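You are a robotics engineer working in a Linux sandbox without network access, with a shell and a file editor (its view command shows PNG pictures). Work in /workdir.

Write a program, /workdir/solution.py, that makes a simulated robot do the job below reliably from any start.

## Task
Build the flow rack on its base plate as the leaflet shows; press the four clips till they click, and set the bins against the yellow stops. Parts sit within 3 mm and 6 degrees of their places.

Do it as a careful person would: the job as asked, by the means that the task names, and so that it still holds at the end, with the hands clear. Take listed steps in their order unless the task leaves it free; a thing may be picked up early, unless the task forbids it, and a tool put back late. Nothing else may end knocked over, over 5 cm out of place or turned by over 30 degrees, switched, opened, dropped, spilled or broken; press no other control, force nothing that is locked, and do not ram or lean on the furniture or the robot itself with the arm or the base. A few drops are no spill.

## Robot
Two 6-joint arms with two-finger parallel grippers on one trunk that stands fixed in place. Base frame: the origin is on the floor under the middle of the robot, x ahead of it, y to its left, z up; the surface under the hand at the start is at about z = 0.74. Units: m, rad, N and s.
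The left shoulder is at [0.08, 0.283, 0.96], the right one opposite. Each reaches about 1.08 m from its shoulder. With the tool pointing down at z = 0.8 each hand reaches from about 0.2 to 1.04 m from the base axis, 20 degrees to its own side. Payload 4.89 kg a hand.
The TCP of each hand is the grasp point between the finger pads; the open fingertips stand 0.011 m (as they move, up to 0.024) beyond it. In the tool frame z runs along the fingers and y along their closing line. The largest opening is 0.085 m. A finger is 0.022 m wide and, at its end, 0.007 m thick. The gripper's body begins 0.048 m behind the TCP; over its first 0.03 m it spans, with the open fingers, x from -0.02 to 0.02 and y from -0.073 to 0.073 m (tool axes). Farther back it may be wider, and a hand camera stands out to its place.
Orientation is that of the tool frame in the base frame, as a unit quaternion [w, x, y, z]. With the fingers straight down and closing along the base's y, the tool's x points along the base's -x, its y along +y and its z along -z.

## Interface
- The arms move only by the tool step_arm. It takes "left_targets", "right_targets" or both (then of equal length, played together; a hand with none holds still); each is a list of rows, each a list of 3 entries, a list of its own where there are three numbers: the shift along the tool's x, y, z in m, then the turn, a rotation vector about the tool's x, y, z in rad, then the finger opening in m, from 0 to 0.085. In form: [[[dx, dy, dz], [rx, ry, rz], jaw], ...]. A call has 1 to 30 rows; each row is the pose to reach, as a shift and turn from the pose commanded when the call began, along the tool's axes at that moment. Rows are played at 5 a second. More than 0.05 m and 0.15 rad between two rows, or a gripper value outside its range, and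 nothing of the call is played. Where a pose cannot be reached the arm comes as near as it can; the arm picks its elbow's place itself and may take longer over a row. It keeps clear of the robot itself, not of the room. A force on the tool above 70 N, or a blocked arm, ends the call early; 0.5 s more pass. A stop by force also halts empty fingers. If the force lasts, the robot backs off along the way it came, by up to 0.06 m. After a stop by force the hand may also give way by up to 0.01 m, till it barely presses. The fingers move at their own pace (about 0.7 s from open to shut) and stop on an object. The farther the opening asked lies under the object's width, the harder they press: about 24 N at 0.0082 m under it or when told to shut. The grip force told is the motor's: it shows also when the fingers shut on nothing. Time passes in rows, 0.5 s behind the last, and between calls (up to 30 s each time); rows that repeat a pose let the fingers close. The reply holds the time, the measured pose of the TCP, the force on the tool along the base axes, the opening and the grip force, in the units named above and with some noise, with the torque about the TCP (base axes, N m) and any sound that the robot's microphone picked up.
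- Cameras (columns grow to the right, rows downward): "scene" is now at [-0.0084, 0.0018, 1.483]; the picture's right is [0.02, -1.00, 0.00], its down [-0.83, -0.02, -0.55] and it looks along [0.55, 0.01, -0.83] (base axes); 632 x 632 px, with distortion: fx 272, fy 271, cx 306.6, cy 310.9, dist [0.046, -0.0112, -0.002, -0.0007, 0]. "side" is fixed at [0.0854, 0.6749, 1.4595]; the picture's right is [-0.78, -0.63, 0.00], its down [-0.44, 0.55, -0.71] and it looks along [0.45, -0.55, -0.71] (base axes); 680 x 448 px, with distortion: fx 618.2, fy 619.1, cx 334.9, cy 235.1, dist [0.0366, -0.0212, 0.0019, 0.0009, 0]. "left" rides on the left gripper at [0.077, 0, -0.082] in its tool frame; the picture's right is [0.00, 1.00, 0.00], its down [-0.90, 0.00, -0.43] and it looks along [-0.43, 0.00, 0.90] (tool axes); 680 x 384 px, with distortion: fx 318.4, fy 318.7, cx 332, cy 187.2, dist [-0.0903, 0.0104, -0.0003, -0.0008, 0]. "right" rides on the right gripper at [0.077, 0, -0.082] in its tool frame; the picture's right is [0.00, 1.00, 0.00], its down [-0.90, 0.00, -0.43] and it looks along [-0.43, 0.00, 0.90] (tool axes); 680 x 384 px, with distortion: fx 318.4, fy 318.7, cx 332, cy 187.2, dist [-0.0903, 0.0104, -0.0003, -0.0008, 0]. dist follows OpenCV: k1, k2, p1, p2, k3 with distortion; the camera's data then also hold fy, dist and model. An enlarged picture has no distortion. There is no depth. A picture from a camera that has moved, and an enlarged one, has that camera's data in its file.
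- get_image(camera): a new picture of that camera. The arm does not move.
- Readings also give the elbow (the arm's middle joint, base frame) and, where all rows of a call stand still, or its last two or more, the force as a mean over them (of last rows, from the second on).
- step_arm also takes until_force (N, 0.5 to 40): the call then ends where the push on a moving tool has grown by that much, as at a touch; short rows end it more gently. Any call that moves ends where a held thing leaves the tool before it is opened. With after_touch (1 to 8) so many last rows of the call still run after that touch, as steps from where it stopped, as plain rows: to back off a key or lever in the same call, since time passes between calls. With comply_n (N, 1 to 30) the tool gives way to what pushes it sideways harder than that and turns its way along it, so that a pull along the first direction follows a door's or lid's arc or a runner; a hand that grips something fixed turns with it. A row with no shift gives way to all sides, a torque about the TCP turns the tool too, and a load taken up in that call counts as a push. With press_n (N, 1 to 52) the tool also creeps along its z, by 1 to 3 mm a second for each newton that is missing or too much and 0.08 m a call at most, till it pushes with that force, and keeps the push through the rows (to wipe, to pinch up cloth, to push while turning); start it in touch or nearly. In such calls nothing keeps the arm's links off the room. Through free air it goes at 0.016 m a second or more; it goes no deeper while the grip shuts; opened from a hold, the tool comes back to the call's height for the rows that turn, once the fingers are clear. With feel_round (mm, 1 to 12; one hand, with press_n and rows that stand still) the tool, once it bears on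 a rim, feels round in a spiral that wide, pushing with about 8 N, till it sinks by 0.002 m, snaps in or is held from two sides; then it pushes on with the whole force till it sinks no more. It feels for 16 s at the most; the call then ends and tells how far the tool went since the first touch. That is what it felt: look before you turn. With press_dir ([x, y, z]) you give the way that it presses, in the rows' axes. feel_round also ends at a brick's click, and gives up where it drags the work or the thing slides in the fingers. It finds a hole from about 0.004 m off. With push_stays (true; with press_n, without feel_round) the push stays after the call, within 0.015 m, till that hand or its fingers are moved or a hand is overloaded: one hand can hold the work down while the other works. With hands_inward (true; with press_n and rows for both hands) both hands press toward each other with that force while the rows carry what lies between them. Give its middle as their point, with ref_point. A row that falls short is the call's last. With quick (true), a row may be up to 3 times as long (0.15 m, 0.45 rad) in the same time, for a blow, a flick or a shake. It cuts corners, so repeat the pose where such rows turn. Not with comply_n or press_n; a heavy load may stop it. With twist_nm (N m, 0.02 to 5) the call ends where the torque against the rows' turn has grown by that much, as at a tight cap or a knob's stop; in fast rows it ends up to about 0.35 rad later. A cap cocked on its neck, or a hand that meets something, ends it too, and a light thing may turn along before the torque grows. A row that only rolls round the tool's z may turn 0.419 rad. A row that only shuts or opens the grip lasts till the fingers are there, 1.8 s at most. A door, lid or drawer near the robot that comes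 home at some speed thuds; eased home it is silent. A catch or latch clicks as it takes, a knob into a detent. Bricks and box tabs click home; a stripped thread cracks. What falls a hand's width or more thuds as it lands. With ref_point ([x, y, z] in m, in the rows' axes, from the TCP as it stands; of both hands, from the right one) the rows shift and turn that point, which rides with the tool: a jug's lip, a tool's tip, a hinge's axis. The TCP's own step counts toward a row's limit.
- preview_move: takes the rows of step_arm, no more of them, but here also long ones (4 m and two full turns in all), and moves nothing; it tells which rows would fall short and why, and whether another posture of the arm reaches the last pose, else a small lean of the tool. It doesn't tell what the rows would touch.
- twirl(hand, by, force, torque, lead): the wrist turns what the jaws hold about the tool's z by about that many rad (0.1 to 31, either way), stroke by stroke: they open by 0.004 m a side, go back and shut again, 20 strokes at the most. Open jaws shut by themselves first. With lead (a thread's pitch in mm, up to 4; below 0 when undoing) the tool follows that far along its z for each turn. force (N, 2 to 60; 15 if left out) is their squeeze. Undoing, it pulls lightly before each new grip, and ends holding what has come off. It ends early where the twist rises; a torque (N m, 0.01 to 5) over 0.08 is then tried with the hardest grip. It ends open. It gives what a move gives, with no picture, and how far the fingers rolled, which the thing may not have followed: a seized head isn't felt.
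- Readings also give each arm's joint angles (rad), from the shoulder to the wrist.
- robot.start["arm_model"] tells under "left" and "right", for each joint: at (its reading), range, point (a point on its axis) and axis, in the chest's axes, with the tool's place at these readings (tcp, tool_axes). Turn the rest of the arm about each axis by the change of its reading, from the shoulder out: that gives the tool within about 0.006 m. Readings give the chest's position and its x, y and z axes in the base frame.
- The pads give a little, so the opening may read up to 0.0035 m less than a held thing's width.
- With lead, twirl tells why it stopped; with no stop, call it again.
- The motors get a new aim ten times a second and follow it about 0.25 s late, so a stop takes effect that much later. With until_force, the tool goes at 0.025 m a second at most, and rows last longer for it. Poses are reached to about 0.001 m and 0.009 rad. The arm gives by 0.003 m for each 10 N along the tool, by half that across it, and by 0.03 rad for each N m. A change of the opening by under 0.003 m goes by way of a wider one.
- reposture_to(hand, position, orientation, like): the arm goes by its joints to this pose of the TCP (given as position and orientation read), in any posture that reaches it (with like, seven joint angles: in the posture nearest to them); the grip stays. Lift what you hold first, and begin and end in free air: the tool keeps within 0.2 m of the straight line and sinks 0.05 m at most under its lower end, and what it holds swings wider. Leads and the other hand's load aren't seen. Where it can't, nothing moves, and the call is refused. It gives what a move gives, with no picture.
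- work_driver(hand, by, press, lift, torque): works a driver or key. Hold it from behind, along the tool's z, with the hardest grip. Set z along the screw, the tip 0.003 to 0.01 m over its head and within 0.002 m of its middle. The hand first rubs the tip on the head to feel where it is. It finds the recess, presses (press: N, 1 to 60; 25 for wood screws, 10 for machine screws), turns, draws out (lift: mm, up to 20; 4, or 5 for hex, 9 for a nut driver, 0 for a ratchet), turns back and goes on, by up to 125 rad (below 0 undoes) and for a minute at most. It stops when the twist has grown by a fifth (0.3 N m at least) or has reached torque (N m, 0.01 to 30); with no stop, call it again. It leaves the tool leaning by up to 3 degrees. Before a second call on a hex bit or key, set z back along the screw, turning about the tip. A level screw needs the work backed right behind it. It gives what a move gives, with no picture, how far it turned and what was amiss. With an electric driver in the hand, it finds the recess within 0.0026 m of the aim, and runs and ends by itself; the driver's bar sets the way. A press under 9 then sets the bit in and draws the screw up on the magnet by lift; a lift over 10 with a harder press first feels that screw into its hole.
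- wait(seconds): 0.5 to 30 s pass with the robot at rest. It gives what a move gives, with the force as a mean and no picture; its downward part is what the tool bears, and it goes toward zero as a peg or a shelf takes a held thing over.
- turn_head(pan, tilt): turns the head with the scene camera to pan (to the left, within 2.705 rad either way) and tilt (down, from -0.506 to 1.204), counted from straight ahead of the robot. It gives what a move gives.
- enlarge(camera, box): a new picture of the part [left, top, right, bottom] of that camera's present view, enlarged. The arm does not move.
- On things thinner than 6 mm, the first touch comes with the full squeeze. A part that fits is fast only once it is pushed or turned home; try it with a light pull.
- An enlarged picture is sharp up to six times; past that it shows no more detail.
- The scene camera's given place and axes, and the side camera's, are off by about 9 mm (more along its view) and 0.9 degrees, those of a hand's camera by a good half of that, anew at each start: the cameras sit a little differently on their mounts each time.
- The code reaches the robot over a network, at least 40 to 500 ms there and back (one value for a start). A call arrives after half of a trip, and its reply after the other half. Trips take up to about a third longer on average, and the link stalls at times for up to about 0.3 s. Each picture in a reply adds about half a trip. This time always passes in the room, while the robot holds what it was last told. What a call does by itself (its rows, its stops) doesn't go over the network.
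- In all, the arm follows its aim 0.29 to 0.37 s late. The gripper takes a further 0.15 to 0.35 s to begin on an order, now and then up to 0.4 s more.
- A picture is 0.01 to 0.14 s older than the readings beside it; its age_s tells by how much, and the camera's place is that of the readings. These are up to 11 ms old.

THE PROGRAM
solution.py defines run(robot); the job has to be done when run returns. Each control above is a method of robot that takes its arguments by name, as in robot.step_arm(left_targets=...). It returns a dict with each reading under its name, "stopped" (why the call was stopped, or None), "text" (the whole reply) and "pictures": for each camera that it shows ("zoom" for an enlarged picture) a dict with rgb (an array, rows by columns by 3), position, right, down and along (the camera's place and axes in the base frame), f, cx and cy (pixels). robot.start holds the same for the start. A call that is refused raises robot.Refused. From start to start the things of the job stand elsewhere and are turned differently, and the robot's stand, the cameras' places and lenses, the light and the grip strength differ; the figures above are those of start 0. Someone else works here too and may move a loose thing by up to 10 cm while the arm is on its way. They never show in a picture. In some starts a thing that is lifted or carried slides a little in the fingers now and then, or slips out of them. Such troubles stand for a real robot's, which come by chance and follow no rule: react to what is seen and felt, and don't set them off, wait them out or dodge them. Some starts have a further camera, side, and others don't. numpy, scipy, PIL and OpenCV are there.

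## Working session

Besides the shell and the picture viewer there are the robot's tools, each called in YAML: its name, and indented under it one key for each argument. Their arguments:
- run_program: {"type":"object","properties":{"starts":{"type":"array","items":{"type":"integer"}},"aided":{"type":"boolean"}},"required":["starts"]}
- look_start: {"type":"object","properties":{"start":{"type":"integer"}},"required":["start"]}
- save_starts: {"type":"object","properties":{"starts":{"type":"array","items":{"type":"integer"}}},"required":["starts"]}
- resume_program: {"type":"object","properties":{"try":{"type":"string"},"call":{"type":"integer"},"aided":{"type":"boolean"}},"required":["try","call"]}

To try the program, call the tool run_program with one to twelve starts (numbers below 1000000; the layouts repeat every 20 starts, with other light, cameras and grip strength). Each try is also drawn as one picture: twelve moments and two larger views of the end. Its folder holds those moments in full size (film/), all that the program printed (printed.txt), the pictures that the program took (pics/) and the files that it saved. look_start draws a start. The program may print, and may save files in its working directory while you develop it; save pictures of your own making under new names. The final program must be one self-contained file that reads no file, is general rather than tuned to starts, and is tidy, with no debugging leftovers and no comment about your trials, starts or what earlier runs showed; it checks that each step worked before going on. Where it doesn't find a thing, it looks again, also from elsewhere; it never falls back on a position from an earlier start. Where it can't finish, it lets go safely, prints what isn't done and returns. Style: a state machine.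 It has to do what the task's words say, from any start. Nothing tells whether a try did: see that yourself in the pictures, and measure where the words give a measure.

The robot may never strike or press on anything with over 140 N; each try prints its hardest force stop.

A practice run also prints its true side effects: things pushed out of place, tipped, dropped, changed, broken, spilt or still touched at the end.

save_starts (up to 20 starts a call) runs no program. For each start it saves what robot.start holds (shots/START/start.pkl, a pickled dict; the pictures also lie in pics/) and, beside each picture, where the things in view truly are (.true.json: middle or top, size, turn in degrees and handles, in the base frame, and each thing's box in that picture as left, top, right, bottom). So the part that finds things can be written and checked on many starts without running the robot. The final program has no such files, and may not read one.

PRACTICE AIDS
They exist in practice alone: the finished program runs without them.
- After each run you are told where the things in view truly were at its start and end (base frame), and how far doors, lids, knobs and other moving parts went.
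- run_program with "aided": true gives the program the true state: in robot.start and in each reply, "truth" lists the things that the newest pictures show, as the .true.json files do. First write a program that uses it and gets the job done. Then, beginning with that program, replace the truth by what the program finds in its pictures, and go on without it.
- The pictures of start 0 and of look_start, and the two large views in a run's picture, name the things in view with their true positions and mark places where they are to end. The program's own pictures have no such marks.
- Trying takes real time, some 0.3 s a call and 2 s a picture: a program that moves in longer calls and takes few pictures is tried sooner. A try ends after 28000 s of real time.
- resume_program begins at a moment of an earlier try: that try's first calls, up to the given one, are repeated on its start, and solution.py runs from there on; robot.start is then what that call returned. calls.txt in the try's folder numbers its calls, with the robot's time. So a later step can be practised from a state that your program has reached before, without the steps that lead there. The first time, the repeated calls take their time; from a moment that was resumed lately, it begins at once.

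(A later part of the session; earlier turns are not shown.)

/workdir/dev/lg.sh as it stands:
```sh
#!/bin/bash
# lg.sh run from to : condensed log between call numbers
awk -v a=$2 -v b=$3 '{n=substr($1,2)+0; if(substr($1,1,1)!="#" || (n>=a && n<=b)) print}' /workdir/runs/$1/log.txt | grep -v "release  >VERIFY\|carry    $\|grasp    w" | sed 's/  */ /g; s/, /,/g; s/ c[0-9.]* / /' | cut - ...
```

```bash
cd /workdir; cat src/g_*.py src/z_dev.py
```

```text
# ---------------------------------------------------------------------------------------- planning

STANDOFF = 0.1
HOVER = 0.02 * Z
BERTH = 0.02
FINGER_GAPS = np.array([6, 3.5, 1.5]) * MM
LEAST_GAP = 1.0 * MM
PROBED = np.array([15, 30, 50, 75, 100]) * MM


def first_of(options):
    return next(filter(None, options), None)


def backed(tool, distance):
    return tool @ pose(-distance * Z)


def visit(tool, way_in):
    """The poses that the hand passes as it comes down to a tool pose by the way in, and backs out."""
    shifts = [way_in[0] + 2 * HOVER, way_in[0] + HOVER, *way_in, 0 * Z]
    return [shifted(tool, shift) for shift in shifts] + [backed(tool, distance) for distance in PROBED]


@dataclass
class Target:
    """Where to leave a part: any of the poses, each with a cost, by way of shifts in the base frame."""
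    poses: np.ndarray
    costs: np.ndarray
    way_in: tuple = (0.015 * Z,)
    push: float = 3
    place: Place = None


@dataclass
class Stance:
    """The part's pose and the hand's pose and opening where the part is taken or left."""
    part_pose: np.ndarray
    tool: np.ndarray
    jaw: float
    cost: float


@dataclass
class Plan:
    arm: Arm
    part: Thing
    hold: Hold
    pick: Stance
    put: Stance
    target: Target


@lru_cache(maxsize=None)
def can_close(kind, hold):
    """Whether the fingers can close to the hold's width without meeting other bits of the part."""
    return gripper(hold.pose, hold.width + 2 * MM).clearance([Thing(kind.shape, UPRIGHT)], MM) > 0.5 * MM


class Planner:
    """Chooses arms, holds and routes that keep clear of everything on the bench."""

    def __init__(self, bench, arms):
        self.bench = bench
        self.arms = arms
        self.failures = Counter()
        self.refusals = {arm: [] for arm in arms}

    def strain(self, arm, tools):
        """The arm's strain at tool poses; infinite near those that the robot has refused."""
        cost = np.maximum(arm.strain(tools), arm.strain(shifted(tools, STANDOFF * Z)))
        cost += 2 * np.maximum(-tools[..., 2, 0], 0)
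        for refused in self.refusals[arm]:
            offsets = length(np.swapaxes(tools - refused, -1, -2))
            cost = np.where((offsets < (0.8, 0.8, 0.15, 0.02)).all(-1), np.inf, cost)
        return cost

    def stance(self, arm, part, hold, others, way_in=()):
        """The best stance for a hold on the part among the others, or None where the hand has no room."""
        tool, level = part.pose @ hold.pose, self.bench.level
        top = way_in[0] if len(way_in) else 0
        loaded = [shifted(tool, shift) for shift in [0 * Z, *way_in, *(top + np.outer(PROBED, Z))]]
        if (gripper(tool, hold.width).bottom < level or not arm.wrist_clear(tool, others)
                or min(joint[2] for joint in arm.posture(tool)[3]) < level + 0.08
                or any(gripper(p, hold.width).clearance(others, MM) < 0.5 * MM for p in loaded)):
            return None
        best, empty = None, [shifted(tool, 4 * MM * Z)] + [backed(tool, distance) for distance in PROBED]
        least = LEAST_GAP
        for finger_gap in FINGER_GAPS:
            jaw, gap = min(hold.width + 2 * finger_gap, OPEN), finger_gap
            for probed in empty:
                if gap > least:
                    gap = gripper(probed, jaw).clearance(others, gap)
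            if gap > least and gripper(tool, jaw).clearance(others, MM) > 0.5 * MM:
                best, least = Stance(part.pose, tool, jaw, FINGER_GAPS[0] / gap - 1), gap
        return best

    def best_stance(self, arm, part, hold, poses, costs, others, way_in=()):
        """Of the stances for the part at each of the poses, the cheapest."""
        best = None
        for index in np.argsort(costs)[:24]:
            if costs[index] >= (best.cost if best else np.inf):
                break
            stance = self.stance(arm, part.at(poses[index]), hold, others, way_in)
            if stance:
                stance.cost += costs[index]
                best = stance if best is None or stance.cost < best.cost else best
        return best

    def plan(self, parts, target, things):
        """The cheapest way to bring one of the parts to the target, clear of the things, or None."""
        options = []
        for arm, part in itertools.product(self.arms, parts):
            poses = part.pose @ part.kind.likenesses
            tools = np.array([hold.pose for hold in part.kind.holds])[:, None]
            picks = self.strain(arm, poses @ tools)
            puts = self.strain(arm, target.poses @ tools) + target.costs
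            for hold, pick_costs, put_costs in zip(part.kind.holds, picks, puts):
                base = hold.cost + 0.6 * self.failures[hold] ** 2 + arm.resting
                options.append((base + pick_costs.min() + put_costs.min(), base,
                                arm, part, hold, poses, pick_costs, put_costs))
        best, least = None, np.inf
        for bound, base, arm, part, hold, poses, pick_costs, put_costs in sorted(options, key=lambda o: o[0]):
            if bound >= least:
                break
            others = [thing for thing in things if thing is not part]
            pick = can_close(part.kind, hold) and self.best_stance(arm, part, hold, poses, pick_costs, others)
            put = pick and self.best_stance(arm, part, hold, target.poses, put_costs, others, target.way_in)
            if put and base + pick.cost + put.cost < least:
                best, least = Plan(arm, part, hold, pick, put, target), base + pick.cost + put.cost
        return best

    def place_target(self, place):
        wanted = self.bench.wanted(place).pose
        poses = wanted @ place.kind.likenesses
        return Target(poses, np.zeros(len(poses)), turned(wanted, place.way_in), place.push, place)

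    def spare_target(self, part, rest, keep_off):
        """Roomy spots on the bare table where the part could lie in the given way."""
        bench, others, spots = self.bench, [*self.bench.things(without=part), *keep_off], []
        for (x, y), heading in itertools.product(grid(SPARE_AREA, 0.04), np.arange(0, 360, 45) * DEG):
            there = part.at(bench.frame @ pose((x, y, 0), heading * Z) @ rest).standing_on(bench.level)
            outline = moved(inverse(bench.frame), there.corners)[:, :2]
            if ((outline > SPARE_AREA[0]) & (outline < SPARE_AREA[1])).all():
                room, (way, angle) = there.clearance(others, 0.05), deviation(part, there.pose)
                if room > 6 * MM and (way > 0.04 or angle > 30 * DEG):
                    spots.append((0.1 / room + 3 * way + 3 * np.hypot(x, y), there.pose))
        spots = sorted(spots, key=lambda spot: spot[0])[:150]
        poses = np.array([there @ twin for _, there in spots for twin in part.kind.twins]).reshape(-1, 4, 4)
        return Target(poses, np.repeat([cost for cost, _ in spots], len(part.kind.twins)), 0.015 * Z[None], 3)

    def set_aside(self, part, keep_off=()):
        """A plan that leaves the part on the bare table, as near to upright as it can."""
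        targets = (self.spare_target(part, rest, keep_off) for rest in part.kind.rests)
        return first_of(self.plan([part], target, self.bench.things()) for target in targets if len(target.poses))

    def can_lift(self, part, besides=()):
        poses = part.pose @ part.kind.likenesses
        return self.plan([part], Target(poses, np.zeros(len(poses))), [*self.bench.things(), *besides]) is not None

    def in_the_way(self, target):
        """The loose parts that lie where a place's part goes in, or that it would shut in."""
        wanted = self.bench.wanted(target.place)
        path = [wanted.at(shifted(wanted.pose, shift))
                for shift in (0 * Z, *target.way_in, target.way_in[0] + 0.03 * Z)]
        return [part for part in self.bench.loose
                if part.clearance(path, 3 * MM) < 2 * MM
                or (part.clearance([self.bench.plate], 0.02) < 0.01
                    and not self.can_lift(part, [wanted]) and self.can_lift(part))]

    def next_plan(self, place):
        """A plan that fills the place, or else one that clears the way for it or turns its part up."""
        bench, target = self.bench, self.place_target(place)
        blocking, hands = sorted(self.in_the_way(target), key=lambda part: -part.top), []
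        parts = [part for part in blocking or bench.loose if part.kind is place.kind]
        if len(blocking) < 2 and (plan := self.plan(parts, target, bench.things())):
            return plan
        movable = [part for part in bench.loose if self.can_lift(part)]
        if plan := self.plan(parts, target, [thing for thing in bench.things() if thing not in movable]):
            hands = [gripper(backed(stance.tool, distance), stance.jaw)
                     for stance in (plan.pick, plan.put) for distance in (0, *PROBED)]
            blocking += [part for part in movable if part is not plan.part
                         and part.clearance(hands, FINGER_GAPS[0]) < LEAST_GAP]
        return first_of(self.set_aside(part, hands) for part in blocking + parts if part in movable)

    def is_free(self, arm, tool, load=None):
        """Whether the hand and its load, given in the tool's frame, are well above and off everything."""
        things = self.bench.things()
        floor = max([self.bench.level + 0.03] + [part.top for part in self.bench.loose]) + 0.015
        bodies = [gripper(tool, max(arm.width, arm.jaw))] + ([load.at(tool @ load.pose)] if load else [])
        return arm.wrist_clear(tool, things) and all(
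            body.bottom > floor and body.clearance(things, BERTH) >= BERTH for body in bodies)

    def route(self, arm, end, load, extra_height):
        """Poses that take the hand up, across and down to end, no higher than need be."""
        step = BRISK if load else FAST
        across = arm.swing(arm.aim, end, 0.9 * step)
        rises = np.arange(0, 0.4, 0.015)
        heights = np.array([tool[2, 3] + next((rise for rise in rises if self.is_free(
            arm, shifted(tool, rise * Z), load)), rises[-1]) for tool in across])
        heights = np.minimum(np.maximum.accumulate(heights), np.maximum.accumulate(heights[::-1])[::-1])
        heights = maximum_filter1d(heights, 3) + extra_height
        corners = [arm.aim, *(shifted(tool, (z - tool[2, 3]) * Z) for tool, z in zip(across, heights)), end]
        return [tool for first, last in zip(corners, corners[1:]) for tool in line(first, last, step)]


# ------------------------------------------------------------------ DEV ONLY (never in the final file)
import pickle as _pickle, time as _time, traceback as _traceback, copy as _copy

def _pack(reply):
    out = {k: v for k, v in reply.items() if k != 'pictures'}
    out['pictures'] = {c: {**p, 'rgb': cv2.imencode('.png', p['rgb'], [cv2.IMWRITE_PNG_COMPRESSION, 1])[1]} for c, p in (reply.get('pictures') or {}).items()}
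    return out

class _Recorder:
    def __init__(self, robot):
        self._r = robot; self.start = robot.start; self.Refused = robot.Refused
        self.n = 0; self.t = 0.0; self.last = robot.start
        self._f = open('rec.pkl', 'wb'); _pickle.dump(('start', {}, _pack(robot.start)), self._f)
    def __getattr__(self, name):
        def call(**kw):
            self.n += 1
            try:
                reply = getattr(self._r, name)(**kw)
            except self.Refused as e:
                _pickle.dump((name, kw, str(e)), self._f); raise
            self.t = reply.get('t', self.t); self.last = reply
            _pickle.dump((name, kw, _pack(reply)), self._f); self._f.flush()
            return reply
        return call

def _mm(v): return np.round(np.asarray(v) * 1000, 1).tolist()
def _dp(a, b):
    s = inverse(a) @ b
    return f"{_mm(s[:3, 3])} {np.degrees(rotvec_of(s)).round(1).tolist()}"

def _instrument(job, log):
    rob = job.robot
    th = lambda t: t and (t.kind.name, t.pose.copy(), t.score)
    states = []
    def snap():
        b, p = job.bench, job.plan
        return dict(n=rob.n, side=job.arm.side, tool=job.arm.pose, load=th(job.load), place=job.place and PLACES.index(job.place),
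          loose=b and [th(t) for t in b.loose], placed=b and {PLACES.index(q): th(t) for q, t in b.placed.items()}, leaflet=b and th(b.leaflet),
          plan=p and dict(part=th(p.part), hold=p.hold.pose, width=p.hold.width, pick=p.pick.tool, put=p.put.tool, put_part=p.put.part_pose, to_place=bool(p.target.place)))
    job._states = states
    def wrap(name):
        fn = getattr(job, name)
        def state():
            c0, n0, t0, place, load0, part0 = _time.process_time(), rob.n, rob.t, job.place, job.load, job.plan and job.plan.part
            nxt = None; before = snap()
            try:
                nxt = fn(); return nxt
            except Exception as e:
                nxt = f"!!{type(e).__name__}: {str(e)[:160]}"; raise
            finally:
                states.append((name, before, snap()))
                x = ''; b = job.bench; p = job.plan
                try:
                    if name in ('find_plate', 'calibrate') and b:
                        x = f"plate {_mm(b.frame[:3, 3])} {np.degrees(heading_of(b.frame)):.2f} s{b.plate.score:.2f} " + ' '.join(_dp(np.eye(4), a.mount) for a in job.arms)
                    if name in ('survey', 'search'):
                        x = f"lack {[(k.name, n) for k, n in b.lacking().items()]} " + (' '.join(f"{t.kind.name[:3]}{t.score:.2f}" for t in b.loose) if name == 'survey' else '')
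                    if name == 'choose' and nxt is State.APPROACH:
                        tl = lambda s: int(round(np.degrees(np.arccos(-s.tool[2, 2].clip(-1, 1)))))
                        x = f"{p.arm.side} {p.part.kind.name} at {_mm(p.part.position)} -> {p.target.place or _mm(p.put.part_pose[:3, 3])} h{p.hold.cost} w{p.hold.width * 1000:.0f} tilt {tl(p.pick)}/{tl(p.put)} gap {(p.pick.jaw - p.hold.width) * 500:.1f}/{(p.put.jaw - p.hold.width) * 500:.1f}"
                    if name == 'approach': x = f"s{part0.score:.2f}->{p.part.score:.2f} {_mm(p.part.position - part0.position)}"
                    if name == 'grasp': x = f"w{job.arm.width * 1000:.1f}"
                    if name == 'align' and job.load: x = f"inhand {'SLID ' if job.load is not load0 else ''}{_mm((inverse(job.arm.pose) @ _LAST[0].pose - load0.pose)[:3, 3])} {np.degrees(rotvec_of(inverse(job.arm.pose) @ _LAST[0].pose @ inverse(load0.pose))).round(1).tolist()} s{_LAST[0].score:.2f}"
                    if name == 'seat' and job.load: x = f"off {_dp(p.put.part_pose, job.arm.pose @ job.load.pose)} F{job.arm.reading('ft_force').round(1).tolist()} click {job.arm.clicked}"
                    if name == 'verify': x = f"s{_LAST[0].score:.2f} {_dp(b.frame @ place.pose, _LAST[0].pose)}"
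                    if name == 'inspect': x = ' '.join(f"{t.kind.name[:3]}{t.score:.2f}/{deviation(t, b.frame @ q.pose)[0] * 1000:.1f}" for q, t in b.placed.items())
                except Exception as e:
                    x = f'log error {e!r}'
                log(f"#{n0:<4}{t0:6.0f}+{rob.t - t0:<3.0f} c{_time.process_time() - c0:<4.1f} {name:9}{str(place) + ' ' if name == 'choose' else ''}{'' if isinstance(nxt, State) and nxt.value == State[name.upper()].value + 1 else '>' + getattr(nxt, 'name', str(nxt)) + ' '}{x}")
        setattr(job, name, state)
    for s in State:
        if s is not State.END: wrap(s.name.lower())

_LAST = [None]
_best_fit = best_fit
def best_fit(*a, **k):
    _LAST[0] = _best_fit(*a, **k); return _LAST[0]

def run(robot):
    job = Job(_Recorder(robot)); f = open('log.txt', 'w')
    _instrument(job, lambda s: print(s, file=f, flush=True))
    try:
        job.run()
    except Exception:
        _traceback.print_exc(file=f); f.flush(); print(_traceback.format_exc()[-700:])
    _pickle.dump(job._states, open('states.pkl', 'wb'))
    if job.bench: np.save('frame.npy', job.bench.frame)
```

```bash
cd /workdir; cat src/h_*.py
```

```text
# ------------------------------------------------------------------------------- the state machine

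TABLE_HEIGHT = 0.74
HEAD_TURNS = ((0, 0.9), (-0.5, 0.9), (0.5, 0.9))
CALIBRATION_VIEWS = ((-1.6, 0.15, 0), (0, 0.45, 0.12), (0, -0.1, -0.12), (1.6, 0.15, 0))
SURVEY_POINTS = ((0.11, 0.15), (-0.06, 0.13), (-0.22, 0.15), (-0.22, -0.17), (-0.06, -0.15), (0.11, -0.17))
WIGGLES = np.array([(0, 0, 0), (0, 0, 0), (1.5, 0, 0), (-1.5, 0, 0), (0, 1.5, 0), (0, -1.5, 0)]) * MM
IN_FINGERS = (0.015, 0.0005, 0.015, 0, 0.3, 0.02)
SLIDES = list(itertools.product((0, -5 * MM, 5 * MM), (0, 6 * MM, 12 * MM, -6 * MM), (0, -0.12, 0.12)))
LEAST_SLIDE = (1.3 * MM, 2.2 * MM, 1.6 * DEG)
MOST_ROUNDS, MOST_SURVEYS, MOST_HALTS = 9, 3, 60


class State(Enum):
    FIND_PLATE = auto()
    CALIBRATE = auto()
    SURVEY = auto()
    CHOOSE = auto()
    APPROACH = auto()
    GRASP = auto()
    CARRY = auto()
    ALIGN = auto()
    SEAT = auto()
    RELEASE = auto()
    PRESS = auto()
    VERIFY = auto()
    RECOVER = auto()
    SEARCH = auto()
    INSPECT = auto()
    WITHDRAW = auto()
    END = auto()


class Job:
    """The state machine. Each state is a method of the same name that returns the next state."""

    def __init__(self, robot):
        self.robot = robot
        self.arms = [Arm(robot, "left"), Arm(robot, "right")]
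        self.bench = None
        self.planner = None
        self.plan = None
        self.load = None
        self.trouble_spots = []
        self.rounds = Counter()
        self.surveys = Counter()
        self.seatings = 0

    def run(self):
        state, halts = State.FIND_PLATE, 0
        while state is not State.END and halts < MOST_HALTS + 5:
            try:
                state = getattr(self, state.name.lower())()
            except (Halted, self.robot.Refused) as trouble:
                print(f"{self.place or 'rack'}, {state.name.lower()}: {trouble}")
                halts += 1
                state = State.RECOVER if halts < MOST_HALTS else State.WITHDRAW
        undone = [str(place) for place in PLACES if not self.bench or place not in self.bench.placed]
        print(f"Not done: {', '.join(undone)}." if undone else "The flow rack is built.")

    @property
    def place(self):
        """The first place in the leaflet's order that is still empty."""
        return self.bench and first_of(place for place in PLACES if place not in self.bench.placed)

    # Moving and looking

    def engage(self, arm):
        """Gives the bench to one arm; the other goes to rest."""
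        for other in self.arms:
            if other is not arm and not other.resting:
                self.travel(other.rest, other)
        self.arm = arm or self.arm

    def way_to(self, tool, arm):
        """A route to the pose that the robot can follow, or None."""
        routes = (self.planner.route(arm, tool, self.load, extra) for extra in (0, 0.04, 0.1))
        return first_of(route for route in routes if arm.can_follow(route))

    def travel(self, tool, arm=None):
        arm = arm or self.arm
        if not (route := self.way_to(tool, arm)):
            raise Halted("there is no route in reach")
        arm.follow(route)

    def go_to_best(self, options):
        """Goes to the cheapest of the options (cost, arm, tool pose) that is in reach, if any."""
        options = [(cost + arm.strain(tool) + arm.resting, arm, tool) for cost, arm, tool in options]
        for cost, arm, tool in sorted(options, key=lambda option: option[0]):
            if np.isfinite(cost) and self.planner.is_free(arm, tool):
                self.engage(arm)
                if route := self.way_to(tool, arm):
                    arm.follow(route)
                    return True
        return False

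    def look(self, point, distance, heading, slant, outline, arms=None):
        """Views of the outline from about the given side of the point: one, or none if out of reach."""
        options = [(15 * abs(more), arm, arm.lookout(point, distance, heading + about, slant + more))
                   for arm in arms or self.arms for more in (0, 0.15, -0.15, 0.3, -0.3, 0.5)
                   for about in ((0,) if arms else (0, np.pi))]
        if not self.go_to_best(options):
            return []
        if self.arm.jaw < OPEN:
            self.arm.set_jaw(OPEN)
        return [self.arm.view(outline)]

    def look_closely(self, point, radius):
        """Views of the point from two sides."""
        heading = heading_of(self.bench.frame) + 0.7 * self.rounds[self.place]
        return [view for turn_by, slant in ((0, 0.35), (np.pi / 2, -0.15))
                for view in self.look(point, 0.33, heading + turn_by, slant, around(point, radius))]

    def scene_view(self, camera_pose, points):
        picture = enlarged(self.robot, "scene", camera_pose, points)
        return View(picture, camera_pose_of(picture))

    # Getting to know the bench

    def find_plate(self):
        for arm in self.arms:
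            if not arm.resting:
                raised = shifted(arm.aim, (arm.rest[2, 3] - arm.aim[2, 3]) * Z)
                arm.follow(line(arm.aim, raised, FAST) + arm.swing(raised, arm.rest))
        picture = self.robot.start["pictures"]["scene"]
        for head in (None, *HEAD_TURNS):
            if head:
                self.robot.turn_head(pan=head[0], tilt=head[1])
                picture = self.robot.get_image(camera="scene")["pictures"]["scene"]
            wide = self.scene_view(camera_pose_of(picture), around((0.65, 0, TABLE_HEIGHT), 0.55))
            for find in spot_plate(wide, TABLE_HEIGHT):
                close = self.scene_view(wide.pose, around([find.position, find.position + 0.2 * Z], 0.42))
                plate = fit_plate(close, find, np.arange(4) * np.pi / 2)
                if plate.score > SURE:
                    self.bench = Bench(plate.standing_on(TABLE_HEIGHT))
                    self.bench.find_leaflet(close, plate.pose)
                    self.planner = Planner(self.bench, self.arms)
                    return State.CALIBRATE
        return State.END

    def calibrate(self):
        bench, sightings = self.bench, []
        plate = bench.plate
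        for arm in self.arms:
            bearing = arm.bearing(plate.position)
            for turn_by, slant, aside in CALIBRATION_VIEWS:
                point = plate.position + turned(turn(Z, bearing), aside * Y)
                for view in self.look(point, 0.4, bearing + turn_by, slant, around(plate.corners, 0.03), [arm]):
                    seen = fit_plate(view, plate, [0] if sightings else np.arange(4) * np.pi / 2)
                    if seen.score > DOUBTFUL:
                        sightings.append((arm, view, seen.pose))
                        plate = seen
        if min(sum(arm is other for other, _, _ in sightings) for arm in self.arms) < 3:
            self.bench = None
            raise Halted("the hand cameras do not see the base plate well enough")
        plate = calibrated(plate, sightings, (1.5, 2, 1, 0.7))
        bench.leaflet = bench.leaflet.at(plate.pose @ inverse(bench.frame) @ bench.leaflet.pose)
        bench.plate = plate
        return State.SURVEY

    def survey(self):
        bench, count = self.bench, self.surveys[self.place]
        self.surveys[self.place] += 1
        views = []
        for x, y in SURVEY_POINTS[::self.arm.outward]:
            outline = moved(bench.frame, box((-115, 115), (-205, 205), (0,)) + (x, y, 0))
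            views += self.look(outline.mean(0), 0.42, heading_of(bench.frame), (0.1, 0.4, -0.25)[count % 3], outline)
        bench.leaflet = fit(bench.leaflet, views, ON_LEVEL, bench.things(without=bench.leaflet), (12, 8, 4, 2))
        self.take_stock(views)
        if bench.lacking() and count == 0:
            return State.SURVEY
        return State.CHOOSE

    def take_stock(self, views):
        """Brings the knowledge of the bench up to date with the views."""
        bench = self.bench
        bench.check_loose(views)
        bench.find(views)
        bench.find(views, fallen=True)
        for place in PLACES[::-1]:
            if place in bench.placed and not bench.is_fast(place) and bench.seems_off(place, views):
                del bench.placed[place]
                self.check_place(place)

    def check_place(self, place, views=()):
        """Counts a place as filled if the views, or else closer ones, show its part there."""
        bench, wanted = self.bench, self.bench.wanted(place)
        part = bench.measured(place, views)
        if not bench.in_place(place, part):
            views = [*views, *self.look_closely(wanted.position, wanted.shape.radius + 0.02)]
            part = bench.measured(place, views)
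        if bench.in_place(place, part):
            bench.placed[place] = part
            return
        print(f"{place}: not seen in its place")
        if part.score > SURE:
            bench.loose.append(part)

    # Bringing one part to its place

    def choose(self):
        place = self.place
        if place is None:
            return State.INSPECT
        if not any(part.kind is place.kind for part in self.bench.loose):
            return State.SURVEY if self.surveys[place] < MOST_SURVEYS else State.WITHDRAW
        self.rounds[place] += 1
        if self.rounds[place] > MOST_ROUNDS:
            return State.WITHDRAW
        while plan := self.planner.next_plan(place):
            self.engage(plan.arm)
            refused = [stance.tool for stance, way_in in ((plan.pick, [0 * Z]), (plan.put, plan.target.way_in))
                       if not plan.arm.reaches(visit(stance.tool, way_in))]
            if not refused:
                self.plan = plan
                return State.APPROACH
            self.planner.refusals[plan.arm] += refused
        return State.SURVEY if self.surveys[place] < MOST_SURVEYS else State.WITHDRAW

    def approach(self):
        arm, bench, plan = self.arm, self.bench, self.plan
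        self.trouble_spots = [plan.part.position]
        arm.jaw = OPEN
        self.travel(backed(plan.pick.tool, STANDOFF))
        view = arm.view(around(plan.part.corners, 0.05))
        bench.loose.remove(plan.part)
        seen = best_fit(bench.both_ways(plan.part), [view], ON_LEVEL, bench.things())
        if seen.score < max(0.6 * plan.part.score, DOUBTFUL):
            print(f"{self.place}: the {seen.kind.name} is not where it was")
            return State.SEARCH
        bench.loose.append(seen)
        known = len(bench.loose)
        bench.check_loose([view])
        if len(bench.loose) < known:
            return State.SEARCH
        shift = seen.pose @ inverse(plan.part.pose)
        pick = self.planner.stance(arm, seen.at(shift @ plan.pick.part_pose), plan.hold, bench.things(without=seen))
        if not pick or apart(pick.tool, plan.pick.tool)[1] > 10 * DEG:
            return State.CHOOSE
        plan.part, plan.pick = seen, pick
        return State.GRASP

    def grasp(self):
        arm, plan = self.arm, self.plan
        self.planner.failures[plan.hold] += 1
        arm.jaw = plan.pick.jaw
        arm.move_to(backed(plan.pick.tool, STANDOFF))
        arm.feel_through(plan.pick.tool)
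        x, _, z = moved(inverse(arm.pose), plan.pick.tool[:3, 3])
        arm.set_jaw(SHUT)
        if not -4 * MM < arm.width - plan.hold.width < 2.5 * MM or arm.width < MM:
            raise Halted(f"the fingers closed to {arm.width / MM:.0f} mm")
        self.planner.failures[plan.hold] -= 1
        self.bench.loose.remove(plan.part)
        self.load = plan.part.at(pose((x, 0, z)) @ inverse(plan.hold.pose))
        self.seatings, arm.clicked = 0, False
        return State.CARRY

    def put_tool(self, shift):
        """The tool pose that has the load at a shift from where it is to be left."""
        return shifted(self.plan.put.part_pose, shift) @ inverse(self.load.pose)

    def carry(self):
        self.travel(self.put_tool(self.plan.target.way_in[0] + HOVER))
        return State.ALIGN

    def align(self):
        arm, plan, tool = self.arm, self.plan, self.arm.pose
        expected = self.load.at(tool @ self.load.pose)
        view = arm.view(around(expected.corners, 0.012))
        guesses = [expected.at(tool @ pose((x, 0, z), angle * Y) @ self.load.pose) for x, z, angle in SLIDES]
        seen = best_fit(guesses, [view], IN_FINGERS, reaches=(3, 2, 1.2, 0.7), axes=tool)
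        slide = change_between(self.load.pose, inverse(tool) @ seen.pose) * (1, 0, 1, 0, 1, 0)
        if seen.score > DOUBTFUL and (abs(slide[::2]) > LEAST_SLIDE).any():
            self.load = seen.at(nudged(self.load.pose, slide))
        hold = Hold(inverse(self.load.pose), plan.hold.width)
        put = self.planner.stance(arm, seen.at(plan.put.part_pose), hold, self.bench.things(), plan.target.way_in)
        if put:
            plan.put = put
        elif plan.target.place and apart(hold.pose, plan.hold.pose)[0] > 2 * MM:
            raise Halted("the part has slid too far in the fingers")
        return State.SEAT

    def seat(self):
        arm, target = self.arm, self.plan.target
        wiggle = turned(self.bench.frame, WIGGLES[self.seatings])
        up = self.bench.wanted(target.place).pose[:3, 2] if target.place else Z
        run_up = target.way_in[-1] - (target.way_in[-1] @ up) * up
        arm.feel_through(*(self.put_tool(shift + wiggle) for shift in target.way_in))
        near, beyond = (self.put_tool(run_up + wiggle + height * up) for height in (3 * MM, -18 * MM))
        arm.follow(line(arm.aim, near, GENTLE) + line(near, beyond, CREEPING), touch=target.push)
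        short = (arm.pose - self.put_tool(run_up))[:3, 3] @ up
        if target.place and short > 3 * MM and not arm.clicked:
            print(f"{self.place}: stopped {short / MM:.0f} mm above its place")
            arm.move_to(shifted(arm.aim, target.way_in[-1] - run_up - short * up))
            arm.move_to(self.put_tool(target.way_in[0] + HOVER))
            self.seatings += 1
            if self.seatings == len(WIGGLES):
                raise Halted("the part does not go in")
            return State.ALIGN
        if length(run_up) > MM:
            arm.move_to(self.put_tool((short + 0.5 * MM) * up), CREEPING, touch=3)
        return State.RELEASE

    def release(self):
        arm, place = self.arm, self.plan.target.place
        arm.set_jaw(self.plan.put.jaw)
        self.load = None
        self.trouble_spots = [self.plan.put.part_pose[:3, 3]]
        arm.move_to(backed(arm.aim, STANDOFF))
        if place is None:
            return State.SEARCH
        return State.PRESS if place.kind is CLIP and not arm.clicked else State.VERIFY

    def press(self):
        """Presses a part that stands in its place home, with the shut fingers."""
        wanted = self.bench.wanted(self.place)
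        home = np.append(wanted.position[:2], wanted.top + fingertip(SHUT))
        options = [(0, arm, pose(home + 0.04 * Z, (arm.bearing(home) + about) * Z) @ DOWNWARD)
                   for arm in self.arms for about in (0, 1.5, -1.5)]
        if not self.go_to_best(options):
            raise Halted("no hand can press the part")
        arm = self.arm
        arm.set_jaw(SHUT)
        above = arm.aim
        arm.move_to(shifted(above, -0.06 * Z), GENTLE, touch=1.5 * self.place.push)
        short = arm.pose[2, 3] - home[2]
        arm.move_to(shifted(above, 0.04 * Z))
        arm.set_jaw(OPEN)
        if abs(short) > 2 * MM and not arm.clicked:
            raise Halted(f"the part's top is {short / MM:.0f} mm off")
        return State.VERIFY

    def verify(self):
        bench, place = self.bench, self.place
        self.check_place(place, [self.arm.view(around(bench.wanted(place).corners, 0.02))])
        if place in bench.placed:
            self.planner.failures.clear()
        return State.SEARCH if place not in bench.placed and bench.lacking() else State.CHOOSE

    # Troubles and the end

    def let_go(self):
        """Sets down what the hand holds, right where it is, and backs the hand out."""
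        arm = self.arm
        if self.load and arm.width > MM:
            arm.move_to(shifted(arm.aim, (self.bench.level - arm.aim[2, 3]) * Z), GENTLE, touch=4)
        self.load = None
        if arm.jaw == SHUT:
            arm.set_jaw(min(arm.width + 8 * MM, OPEN))
        if self.bench and not self.planner.is_free(arm, arm.pose):
            arm.move_to(backed(arm.aim, STANDOFF))

    def recover(self):
        arm, plan = self.arm, self.plan
        if self.bench is None:
            return State.FIND_PLATE
        if not self.surveys:
            return State.CALIBRATE
        if self.load and arm.width > MM and plan.target.place:
            plan.put, plan.target = plan.pick, Target(plan.pick.part_pose[None], np.zeros(1))
            self.seatings = 0
            return State.CARRY
        if self.load:
            self.trouble_spots.insert(0, arm.pose[:3, 3])
        self.let_go()
        return State.SEARCH

    def search(self):
        bench, place = self.bench, self.place
        while self.trouble_spots:
            spot = np.append(self.trouble_spots.pop(0)[:2], bench.level + 0.03)
            views = self.look_closely(spot, 0.13)
            if place and bench.lacking()[place.kind]:
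                part = bench.measured(place, views)
                if part.score > SURE and coverage(part, views) > 0.6 and bench.in_place(place, part):
                    return State.PRESS if place.push > 10 else State.VERIFY
            self.take_stock(views)
            if not bench.lacking():
                return State.CHOOSE
        return State.SURVEY if self.surveys[place] < MOST_SURVEYS else State.CHOOSE

    def inspect(self):
        self.take_stock(self.look_closely(moved(self.bench.frame, np.array([-0.02, 0, 0.11])), 0.125))
        return State.WITHDRAW if self.place is None else State.CHOOSE

    def withdraw(self):
        self.let_go()
        if self.bench:
            self.engage(None)
        return State.END


def run(robot):
    Job(robot).run()
```

```bash
cd /workdir; cat dev/rec.py; cat dev/ed.py; cat dev/fake.py; cat dev/tplan.py | head -60; cat dev/layouts.py | head -40
```

```text
from lib import *
import sys
def load(run):
    out=[]; f=open(f'/workdir/runs/{run}/rec.pkl','rb')
    while True:
        try: out.append(pickle.load(f))
        except Exception: return out
def unpack(r):
    if isinstance(r,str): return r
    return {**r,'pictures':{c:{**p,'rgb':cv2.imdecode(p['rgb'],1)} for c,p in r['pictures'].items()}}
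def pic(R,n): return next(iter(unpack(R[n][2])['pictures'].values()))
def tool(r,side): return pose(r[side+'_position'],Rotation.from_quat(np.roll(r[side+'_orientation'],-1)).as_rotvec())
def calls(R,a,b):
    for n in range(a,b+1):
        name,kw,r=R[n]
        if isinstance(r,str): print(n,name,'REFUSED',r[:200]); continue
        if name=='step_arm':
            s='left' if 'left_targets' in kw else 'right'; rows=kw[s+'_targets']
            print(n,f"t{r['t']:.0f}",s[0],len(rows),'rows',(np.array(rows[-1][0])*1000).round(1),f'j{rows[-1][2]*1000:.0f}',{k:v for k,v in kw.items() if 'targets' not in k} or '','->',(np.array(r[s+'_position'])*1000).round(1),'F',np.round(r[s+'_ft_force'],1),f"w{r[s+'_grip_width']*1000:.1f}",(r['stopped'] or '')[:70],r.get('heard') or '')
        elif name=='preview_move': print(n,name,r['text'][:150].replace('\n',' '))
        else: print(n,name,kw)
class Stop(BaseException): pass
class Replay:
    class Refused(Exception): pass
    def __init__(s,R,until): s.R=R; s.n=0; s.until=until; s.start=unpack(R[0][2]); s.t=0
    def __getattr__(s,name):
        def call(**kw):
            if s.n>=s.until or s.n+1>=len(s.R): raise Stop
            s.n+=1; nm,k,r=s.R[s.n]
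            if nm!=name: print('DIVERGED',s.n,nm,name); raise Stop
            if isinstance(r,str): raise s.Refused(r)
            return unpack(r)
        return call
def calib(run):
    import re
    l=[x for x in open(f'/workdir/runs/{run}/log.txt') if 'calibrate' in x][-1]
    v=[eval(x) for x in re.findall(r'\[[^\]]*\]',l)]
    return np.load(f'/workdir/runs/{run}/frame.npy'),{'left':pose(np.array(v[1])*MM,np.radians(v[2])),'right':pose(np.array(v[3])*MM,np.radians(v[4]))}
def reading_before(R,n):
    while isinstance(R[n][2],str) or 'left_position' not in R[n][2]: n-=1
    return R[n][2]
def view_at(R,n,mounts):
    side=R[n][1]['camera']; r=reading_before(R,n); p=pic(R,n); T=tool(r,side)
    told=camera_pose_of(p); told[:3,3]=moved(T,CAMERA[:3,3])
    v=View(p,told,[gripper(T,float(np.clip(r[side+'_grip_width'],0,.085)),False)],mounts[side]); v.tool=T; v.side=side; return v
def truth(R,n):
    while n>=0 and (isinstance(R[n][2],str) or not R[n][2].get('truth')): n-=1
    return R[n][2]['truth']
def save(ims,cols=2,fn='/tmp/a.png',w=None):
    if w: ims=[cv2.resize(i,(w,int(i.shape[0]*w/i.shape[1])),interpolation=cv2.INTER_AREA) for i in ims]
    sheet(ims,cols,fn)
if __name__=='__main__':
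    R=load(sys.argv[1])
    if sys.argv[2]=='p':
        ims=[]
        for n in map(int,sys.argv[3:]):
            im=pic(R,n)['rgb'].copy(); cv2.putText(im,str(n),(5,20),0,0.7,(255,255,0),2); ims.append(im)
        save(ims,2 if len(ims)>1 else 1,w=680)
    else: calls(R,int(sys.argv[2]),int(sys.argv[3]))
KINDS={k.name:k for k in [*KIT,LEAFLET,PLATE]}
def TH(t): return t and Thing(KINDS[t[0]].shape,t[1],KINDS[t[0]],t[2])
def states(run): return pickle.load(open(f'/workdir/runs/{run}/states.pkl','rb'))
def bench_of(s,F):
    b=Bench(Thing(PLATE.shape,F,PLATE)); b.loose=[TH(t) for t in s['loose']]; b.placed={PLACES[i]:TH(t) for i,t in s['placed'].items()}; b.leaflet=TH(s['leaflet']); return b
def true_of(R,n,t,lim=0.015):
    c=[np.array(x['centre']) for x in truth(R,n) if NAMES.get(x['name']) is t.kind]
    c=[x for x in c if length(x-t.position)<lim]
    return min(c,key=lambda x:length(x-t.position)) if c else None
def recal(run,R,S):
    F,M0=calib(run)
    if not run.startswith('008'): return F,M0
    class A: pass
    arms={s:A() for s in M0}
    for s in M0: arms[s].mount=M0[s]
    a,b=[(a['n'],b['n']) for nm,a,b in S if nm=='calibrate'][0]
    V=[view_at(R,n,M0) for n in range(a+1,b+1) if R[n][0]=='enlarge']
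    return calibrated(Thing(PLATE.shape,F,PLATE),[(arms[v.side],v,F) for v in V],(1,0.7)).pose,{s:arms[s].mount for s in arms}
def sub(fn,*pairs):
    fn='/workdir/src/'+fn; s=open(fn).read()
    for a,b in zip(pairs[::2],pairs[1::2]):
        if isinstance(a,tuple):
            i=s.index(a[0]); j=s.index(a[1],i) if a[1] else len(s); s=s[:i]+b+s[j:]
        else:
            assert s.count(a)==1,(a,s.count(a)); s=s.replace(a,b)
    open(fn,'w').write(s)
"""dry run of the state machine against a kinematic stand-in with blank pictures; vision is stubbed"""
from layouts import *
import lib,sys
i=int(sys.argv[1])
class Fake:
    class Refused(Exception): pass
    def __init__(s): s.start=pickle.load(open(f'../shots/{i}/start.pkl','rb')); s.r=dict(s.start); s.rows=0
    def step_arm(s,**kw):
        side='left' if 'left_targets' in kw else 'right'; rows=kw[side+'_targets']; assert 1<=len(rows)<=30; s.rows+=len(rows)
        T=pose(s.r[side+'_position'],Rotation.from_quat(np.roll(s.r[side+'_orientation'],-1)).as_rotvec()); P=[np.eye(4)]+[pose(r[0],r[1]) for r in rows]
        for a,b in zip(P,P[1:]): assert np.less(apart(a,b),(0.05,0.15)).all(),apart(a,b)
        T=T@P[-1]; s.r=dict(s.r); s.r[side+'_position']=T[:3,3]; s.r[side+'_orientation']=np.roll(Rotation.from_matrix(T[:3,:3]).as_quat(),1)
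        s.r[side+'_grip_width']=rows[-1][2] or job.plan.hold.width; s.r['stopped']=None; s.r['text']=''; s.r['heard']='snap'; return s.r
    def preview_move(s,**kw): assert len(list(kw.values())[0])<=30; return {'text':''}
r=Fake(); job=Job(r); F,th=layout(i); b=job.bench=Bench(Thing(PLATE.shape,F,PLATE)); b.loose=th
b.leaflet=Thing(LEAFLET.shape,F@pose((.26,0,.134)),LEAFLET); job.planner=Planner(b,job.arms); job.surveys[None]=1
Arm.view=lambda s,p:None; lib.best_fit=lambda g,*a,**k:replace(g[0],score=.9); lib.coverage=lambda *a:0
for p in PLACES[10:13]: b.placed[p]=b.wanted(p).at(shifted(b.wanted(p).pose,-Z))
st=State.CHOOSE;t0=time.time()
while st is not State.END: st=getattr(job,st.name.lower())()
print(len(b.placed),r.rows/5,time.time()-t0)
from layouts import *
import sys
class R: pass
for i in [int(a) for a in sys.argv[1:]] or range(20):
    r=R(); r.start=pickle.load(open(f'../shots/{i}/start.pkl','rb'))
    F,th=layout(i); b=Bench(Thing(PLATE.shape,F,PLATE)); b.loose=th
    b.leaflet=Thing(LEAFLET.shape,F@pose((.26,0,.134)),LEAFLET)
    arms=[Arm(r,s) for s in ('left','right')]; P=Planner(b,arms); busy=None; out=[]; t0=time.time()
    for pl in PLACES:
        if not any(t.kind is pl.kind for t in b.loose): b.placed[pl]=b.wanted(pl); continue
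        for k in range(4):
            p=P.next_plan(pl)
            if not p: out.append(f'NO {pl}'); break
            busy=p.arm; b.loose.remove(p.part); tl=lambda s:int(round(np.degrees(np.arccos(-s.tool[2,2].clip(-1,1)))))
            c=p.hold.cost+p.pick.cost+p.put.cost
            out.append(p.arm.side[0]+('' if p.target.place and p.hold.cost==0 and c<4 else f"[{'' if p.target.place else 'ASIDE '}{p.part.kind.name} h{p.hold.cost:.0f} {tl(p.pick)}/{tl(p.put)} g{(p.pick.jaw-p.hold.width)*500:.0f}/{(p.put.jaw-p.hold.width)*500:.0f}]"))
            if p.target.place: b.placed[pl]=b.wanted(pl); break
            b.loose.append(p.part.at(p.put.part_pose))
    print(i,round(time.time()-t0),''.join(out),flush=True)
from lib import *
import json
def layout(i):
    T={}
    for f in glob.glob(f'/workdir/shots/{i}/pics/*.true.json'):
        for x in json.load(open(f))['things']: T[(x['name'],*x['centre'])]=x
    T=[x for x in T.values() if x['name'] in NAMES]
    sg=[t for t in T if 'sign' in t['name']][0]; yaw=np.radians((sg['yaw']+180)%180-90)
    F=pose([*sg['centre'][:2],0.74],[0,0,yaw])@pose([0.24,0,0])
    return F,[Thing(NAMES[x['name']].shape,pose(x['centre'],[0,0,np.radians(x['yaw']+90)]),NAMES[x['name']],1.0) for x in T]
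if __name__=='__main__':
    ims=[]
    col={LONG_POST:(240,230,180),SHORT_POST:(20,20,255),SADDLE:(0,0,0),RAIL:(120,120,120),CLIP:(255,0,255),TRACK:(255,255,255),RED_BIN:(255,0,0),YELLOW_BIN:(255,220,0),SIGN:(0,255,0),PLATE:(190,190,190)}
    for i in range(20):
        F,th=layout(i); im=np.full((330,380,3),(70,140,190),np.uint8)
        px=lambda p:np.c_[190-p[:,1]*500,140-p[:,0]*500].round().astype(np.int32)
        for t in [Thing(PLATE.shape,F,PLATE)]+th:
            for c,k in t.shape.solids: cv2.fillConvexPoly(im,cv2.convexHull(px(moved(inverse(F)@t.pose,k))),(0,0,0) if c=='black' and t.kind is PLATE else (255,200,0) if c=='yellow' else col[t.kind])
        b=moved(inverse(F),np.array([[.06,.42,0],[.06,-.42,0]]))
        cv2.putText(im,f'{i} L{b[0,:2].round(2)} R{b[1,:2].round(2)}',(5,15),0,0.5,(255,255,255),1); ims.append(im)
    sheet(ims,5,'/tmp/a.png')
```

```bash
cd /workdir; dev/lg.sh 009_start0 180 270; python3 dev/rec.py 009_start0 200 235 | cut -c1-220
```

```text
#180 432+8 seat off [-0.4,0.2,0.2] [0.1,-0.1,0.2] F[0.7,0.4,0.8] click False
#184 445+0 verify >CHOOSE s0.86 [-0.3,-0.3,0.0] [0.0,0.0,0.3]
#185 445+0 choose rail (back) right rail at [536.1,-99.4,759.7] -> rail (back) h0.0 w28 tilt 0/0 gap 6.0/6.0
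#187 445+12 approach s0.94->0.84 [-0.3,-0.4,0.0]
#195 476+0 align inhand [-0.0,0.0,-0.4] [-0.0,0.0,-0.2] s0.82
#196 476+7 seat off [-0.5,-0.2,0.1] [0.2,0.0,0.2] F[-0.9,-0.1,0.7] click False
#200 488+0 verify >CHOOSE s0.61 [0.8,0.5,0.0] [0.0,0.0,-0.0]
#201 488+0 choose rail (front) right rail at [560.3,125.0,761.7] -> rail (front) h1.5 w28 tilt 0/0 gap 1.5/6.0
#203 488+16 approach s0.68->0.66 [-0.2,-0.4,0.0]
#206 504+7 grasp >!!Halted: the hand touched something on its way w31.2
#208 512+4 recover 
#209 515+29 search >CHOOSE lack [] 
#220 545+0 choose rail (front) left rail at [560.1,124.6,761.7] -> rail (front) h0.0 w28 tilt 0/0 gap 1.5/6.0
#222 545+20 approach s0.66->0.78 [0.2,0.2,0.0]
#231 582+0 align inhand [0.2,0.1,-1.1] [0.0,-0.1,0.1] s0.84
#232 582+7 seat off [-0.1,-0.9,0.0] [-0.0,-0.0,-0.3] F[-0.7,0.1,1.1] click False
#236 594+0 verify >CHOOSE s0.87 [0.4,-0.9,0.0] [0.0,0.0,-0.0]
#237 594+0 choose clip (back left) left clip at [317.9,-176.4,752.2] -> clip (back left) h0.0 w43 tilt 0/0 gap 6.0/6.0
#239 594+8 approach s0.70->0.78 [0.2,-0.4,0.0]
#247 622+0 align inhand [-0.2,0.3,-0.1] [0.0,0.2,0.4] s0.83
#248 622+10 seat >ALIGN off [-0.3,0.1,39.9] [0.0,-0.3,-0.1] F[0.6,-0.4,-0.3] click False
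#252 631+0 align inhand [0.4,0.5,-1.3] [0.0,0.2,-0.8] s0.79
#253 631+10 seat >ALIGN off [-1.2,0.2,40.1] [-0.1,0.1,0.4] F[0.7,0.7,-1.4] click False
#257 642+0 align inhand [0.3,0.5,-1.3] [-0.0,0.0,-0.8] s0.78
#258 642+10 seat >ALIGN off [-0.0,0.8,38.9] [0.0,-0.3,0.4] F[0.5,-0.1,-0.5] click False
#262 651+0 align inhand [-0.2,0.4,-1.0] [-0.0,-0.4,-0.6] s0.81
#263 651+10 seat >ALIGN off [0.2,-0.6,39.9] [0.2,0.2,-0.1] F[0.0,-0.3,0.1] click False
#267 661+0 align inhand [0.2,0.5,-1.5] [-0.0,0.2,-0.6] s0.82
#268 661+10 seat >ALIGN off [-0.2,-0.5,39.3] [0.1,0.2,0.2] F[0.0,-0.4,0.6] click False
200 t488 r 9 rows [  -0.   -0. -100.] j40  -> [611.1  34.2 971.6] F [-0.1 -0.6 -0.3] w40.9  
201 enlarge {'camera': 'right', 'box': [266, 0, 398, 346]}
202 preview_move every row is in reach
203 preview_move every row is in reach
204 preview_move every row is in reach
205 t504 r 26 rows [-113.4   66.9   94.3] j85  -> [544.6 147.  877.7] F [ 0.6 -1.1  0.6] w85.2  
206 enlarge {'camera': 'right', 'box': [221, 0, 429, 358]}
207 t507 r 3 rows [-0.2 -0.3  0. ] j31  -> [544.6 146.9 877.8] F [ 0.2 -0.5  0.5] w31.2  
208 t512 r 23 rows [ -0.   -0.1 100.1] j31 {'until_force': 5} -> [545.6 146.8 805. ] F [ 0.   0.  -0.1] w31.2 stopped in row 18 (right hand): the force on the tool changed by as mu 
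209 t515 r 9 rows [   0.    0. -100.] j31  -> [544.5 146.7 905. ] F [ 0.2 -0.3 -0.3] w31.2  
210 preview_move every row is in reach
211 t521 r 18 rows [-39.4 -27.9 -99. ] j31  -> [ 543.8   98.2 1004.2] F [-0.9  0.3  0.1] w31.2  
212 t523 r 3 rows [ 0. -0.  0.] j85  -> [ 543.8   98.2 1004.2] F [ 0.4  0.7 -0.8] w85.1  
213 enlarge {'camera': 'right', 'box': [217, 15, 432, 212]}
214 preview_move every row is in reach
215 t529 r 18 rows [ 334.4 -441.5 -117.7] j85  -> [ 571.4 -462.8 1077.1] F [-1.2  0.   0.1] w85.1  
216 t534 r 17 rows [ 230.1 -259.5  -64.5] j85  -> [ 298.5 -680.3 1130.2] F [ 0.   0.4 -0.4] w85.1  
217 preview_move every row is in reach
218 t540 l 24 rows [ 257.1 -532.4  125.2] j55  -> [ 555.3  146.3 1005.6] F [ 0.6 -0.3 -0.4] w54.4  
219 t545 l 3 rows [ 0.  0. -0.] j85  -> [ 555.2  146.3 1005.6] F [-0.6  1.  -0.6] w85.1  
220 enlarge {'camera': 'left', 'box': [225, 34, 418, 227]}
221 preview_move every row is in reach
222 preview_move every row is in reach
223 preview_move every row is in reach
224 t560 l 16 rows [-12.3   1.3  64.9] j85  -> [549.3 146.1 940.4] F [ 0.2 -0.7 -0.2] w85.1  
225 t564 l 16 rows [ 3.6  6.8 65.6] j85  -> [544.1 146.7 874.2] F [ 0.8 -0.4  0.4] w85.1  
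226 enlarge {'camera': 'left', 'box': [232, 0, 425, 361]}
227 t568 l 3 rows [-0.1  0.5  0.2] j31  -> [544.2 146.6 873.3] F [ 0.6  0.4 -0.3] w30.8  
228 t573 l 22 rows [-0.1  0.2 99.9] j31 {'until_force': 5} -> [544.6 147.1 773.3] F [0.3 0.4 0.2] w30.8  
229 t576 l 3 rows [0. 0. 0.] j0  -> [544.6 147.1 773.3] F [-0.5 -0.7  0.2] w27.5  
230 preview_move every row is in reach
231 t582 l 17 rows [ -12.3  -86.1 -117.9] j0  -> [480.1  87.9 891.5] F [-0.5  0.3 -1.6] w27.5  
232 enlarge {'camera': 'left', 'box': [241, 19, 421, 384]}
233 t586 l 7 rows [-0.   0.3 20.1] j0 {'until_force': 5} -> [481.   87.  872.3] F [-0.1  1.  -1.1] w27.5  
234 t589 l 18 rows [ 0.1  0.1 42.3] j0 {'until_force': 8} -> [481.3  86.7 847.3] F [-0.7  0.1  1.1] w27.5 stopped in row 10 (left hand): the force on the tool changed by as muc 
235 t591 l 3 rows [-0.  0.  0.] j40  -> [481.2  86.8 847.3] F [-0.7 -1.1 -0.3] w40.0  
```

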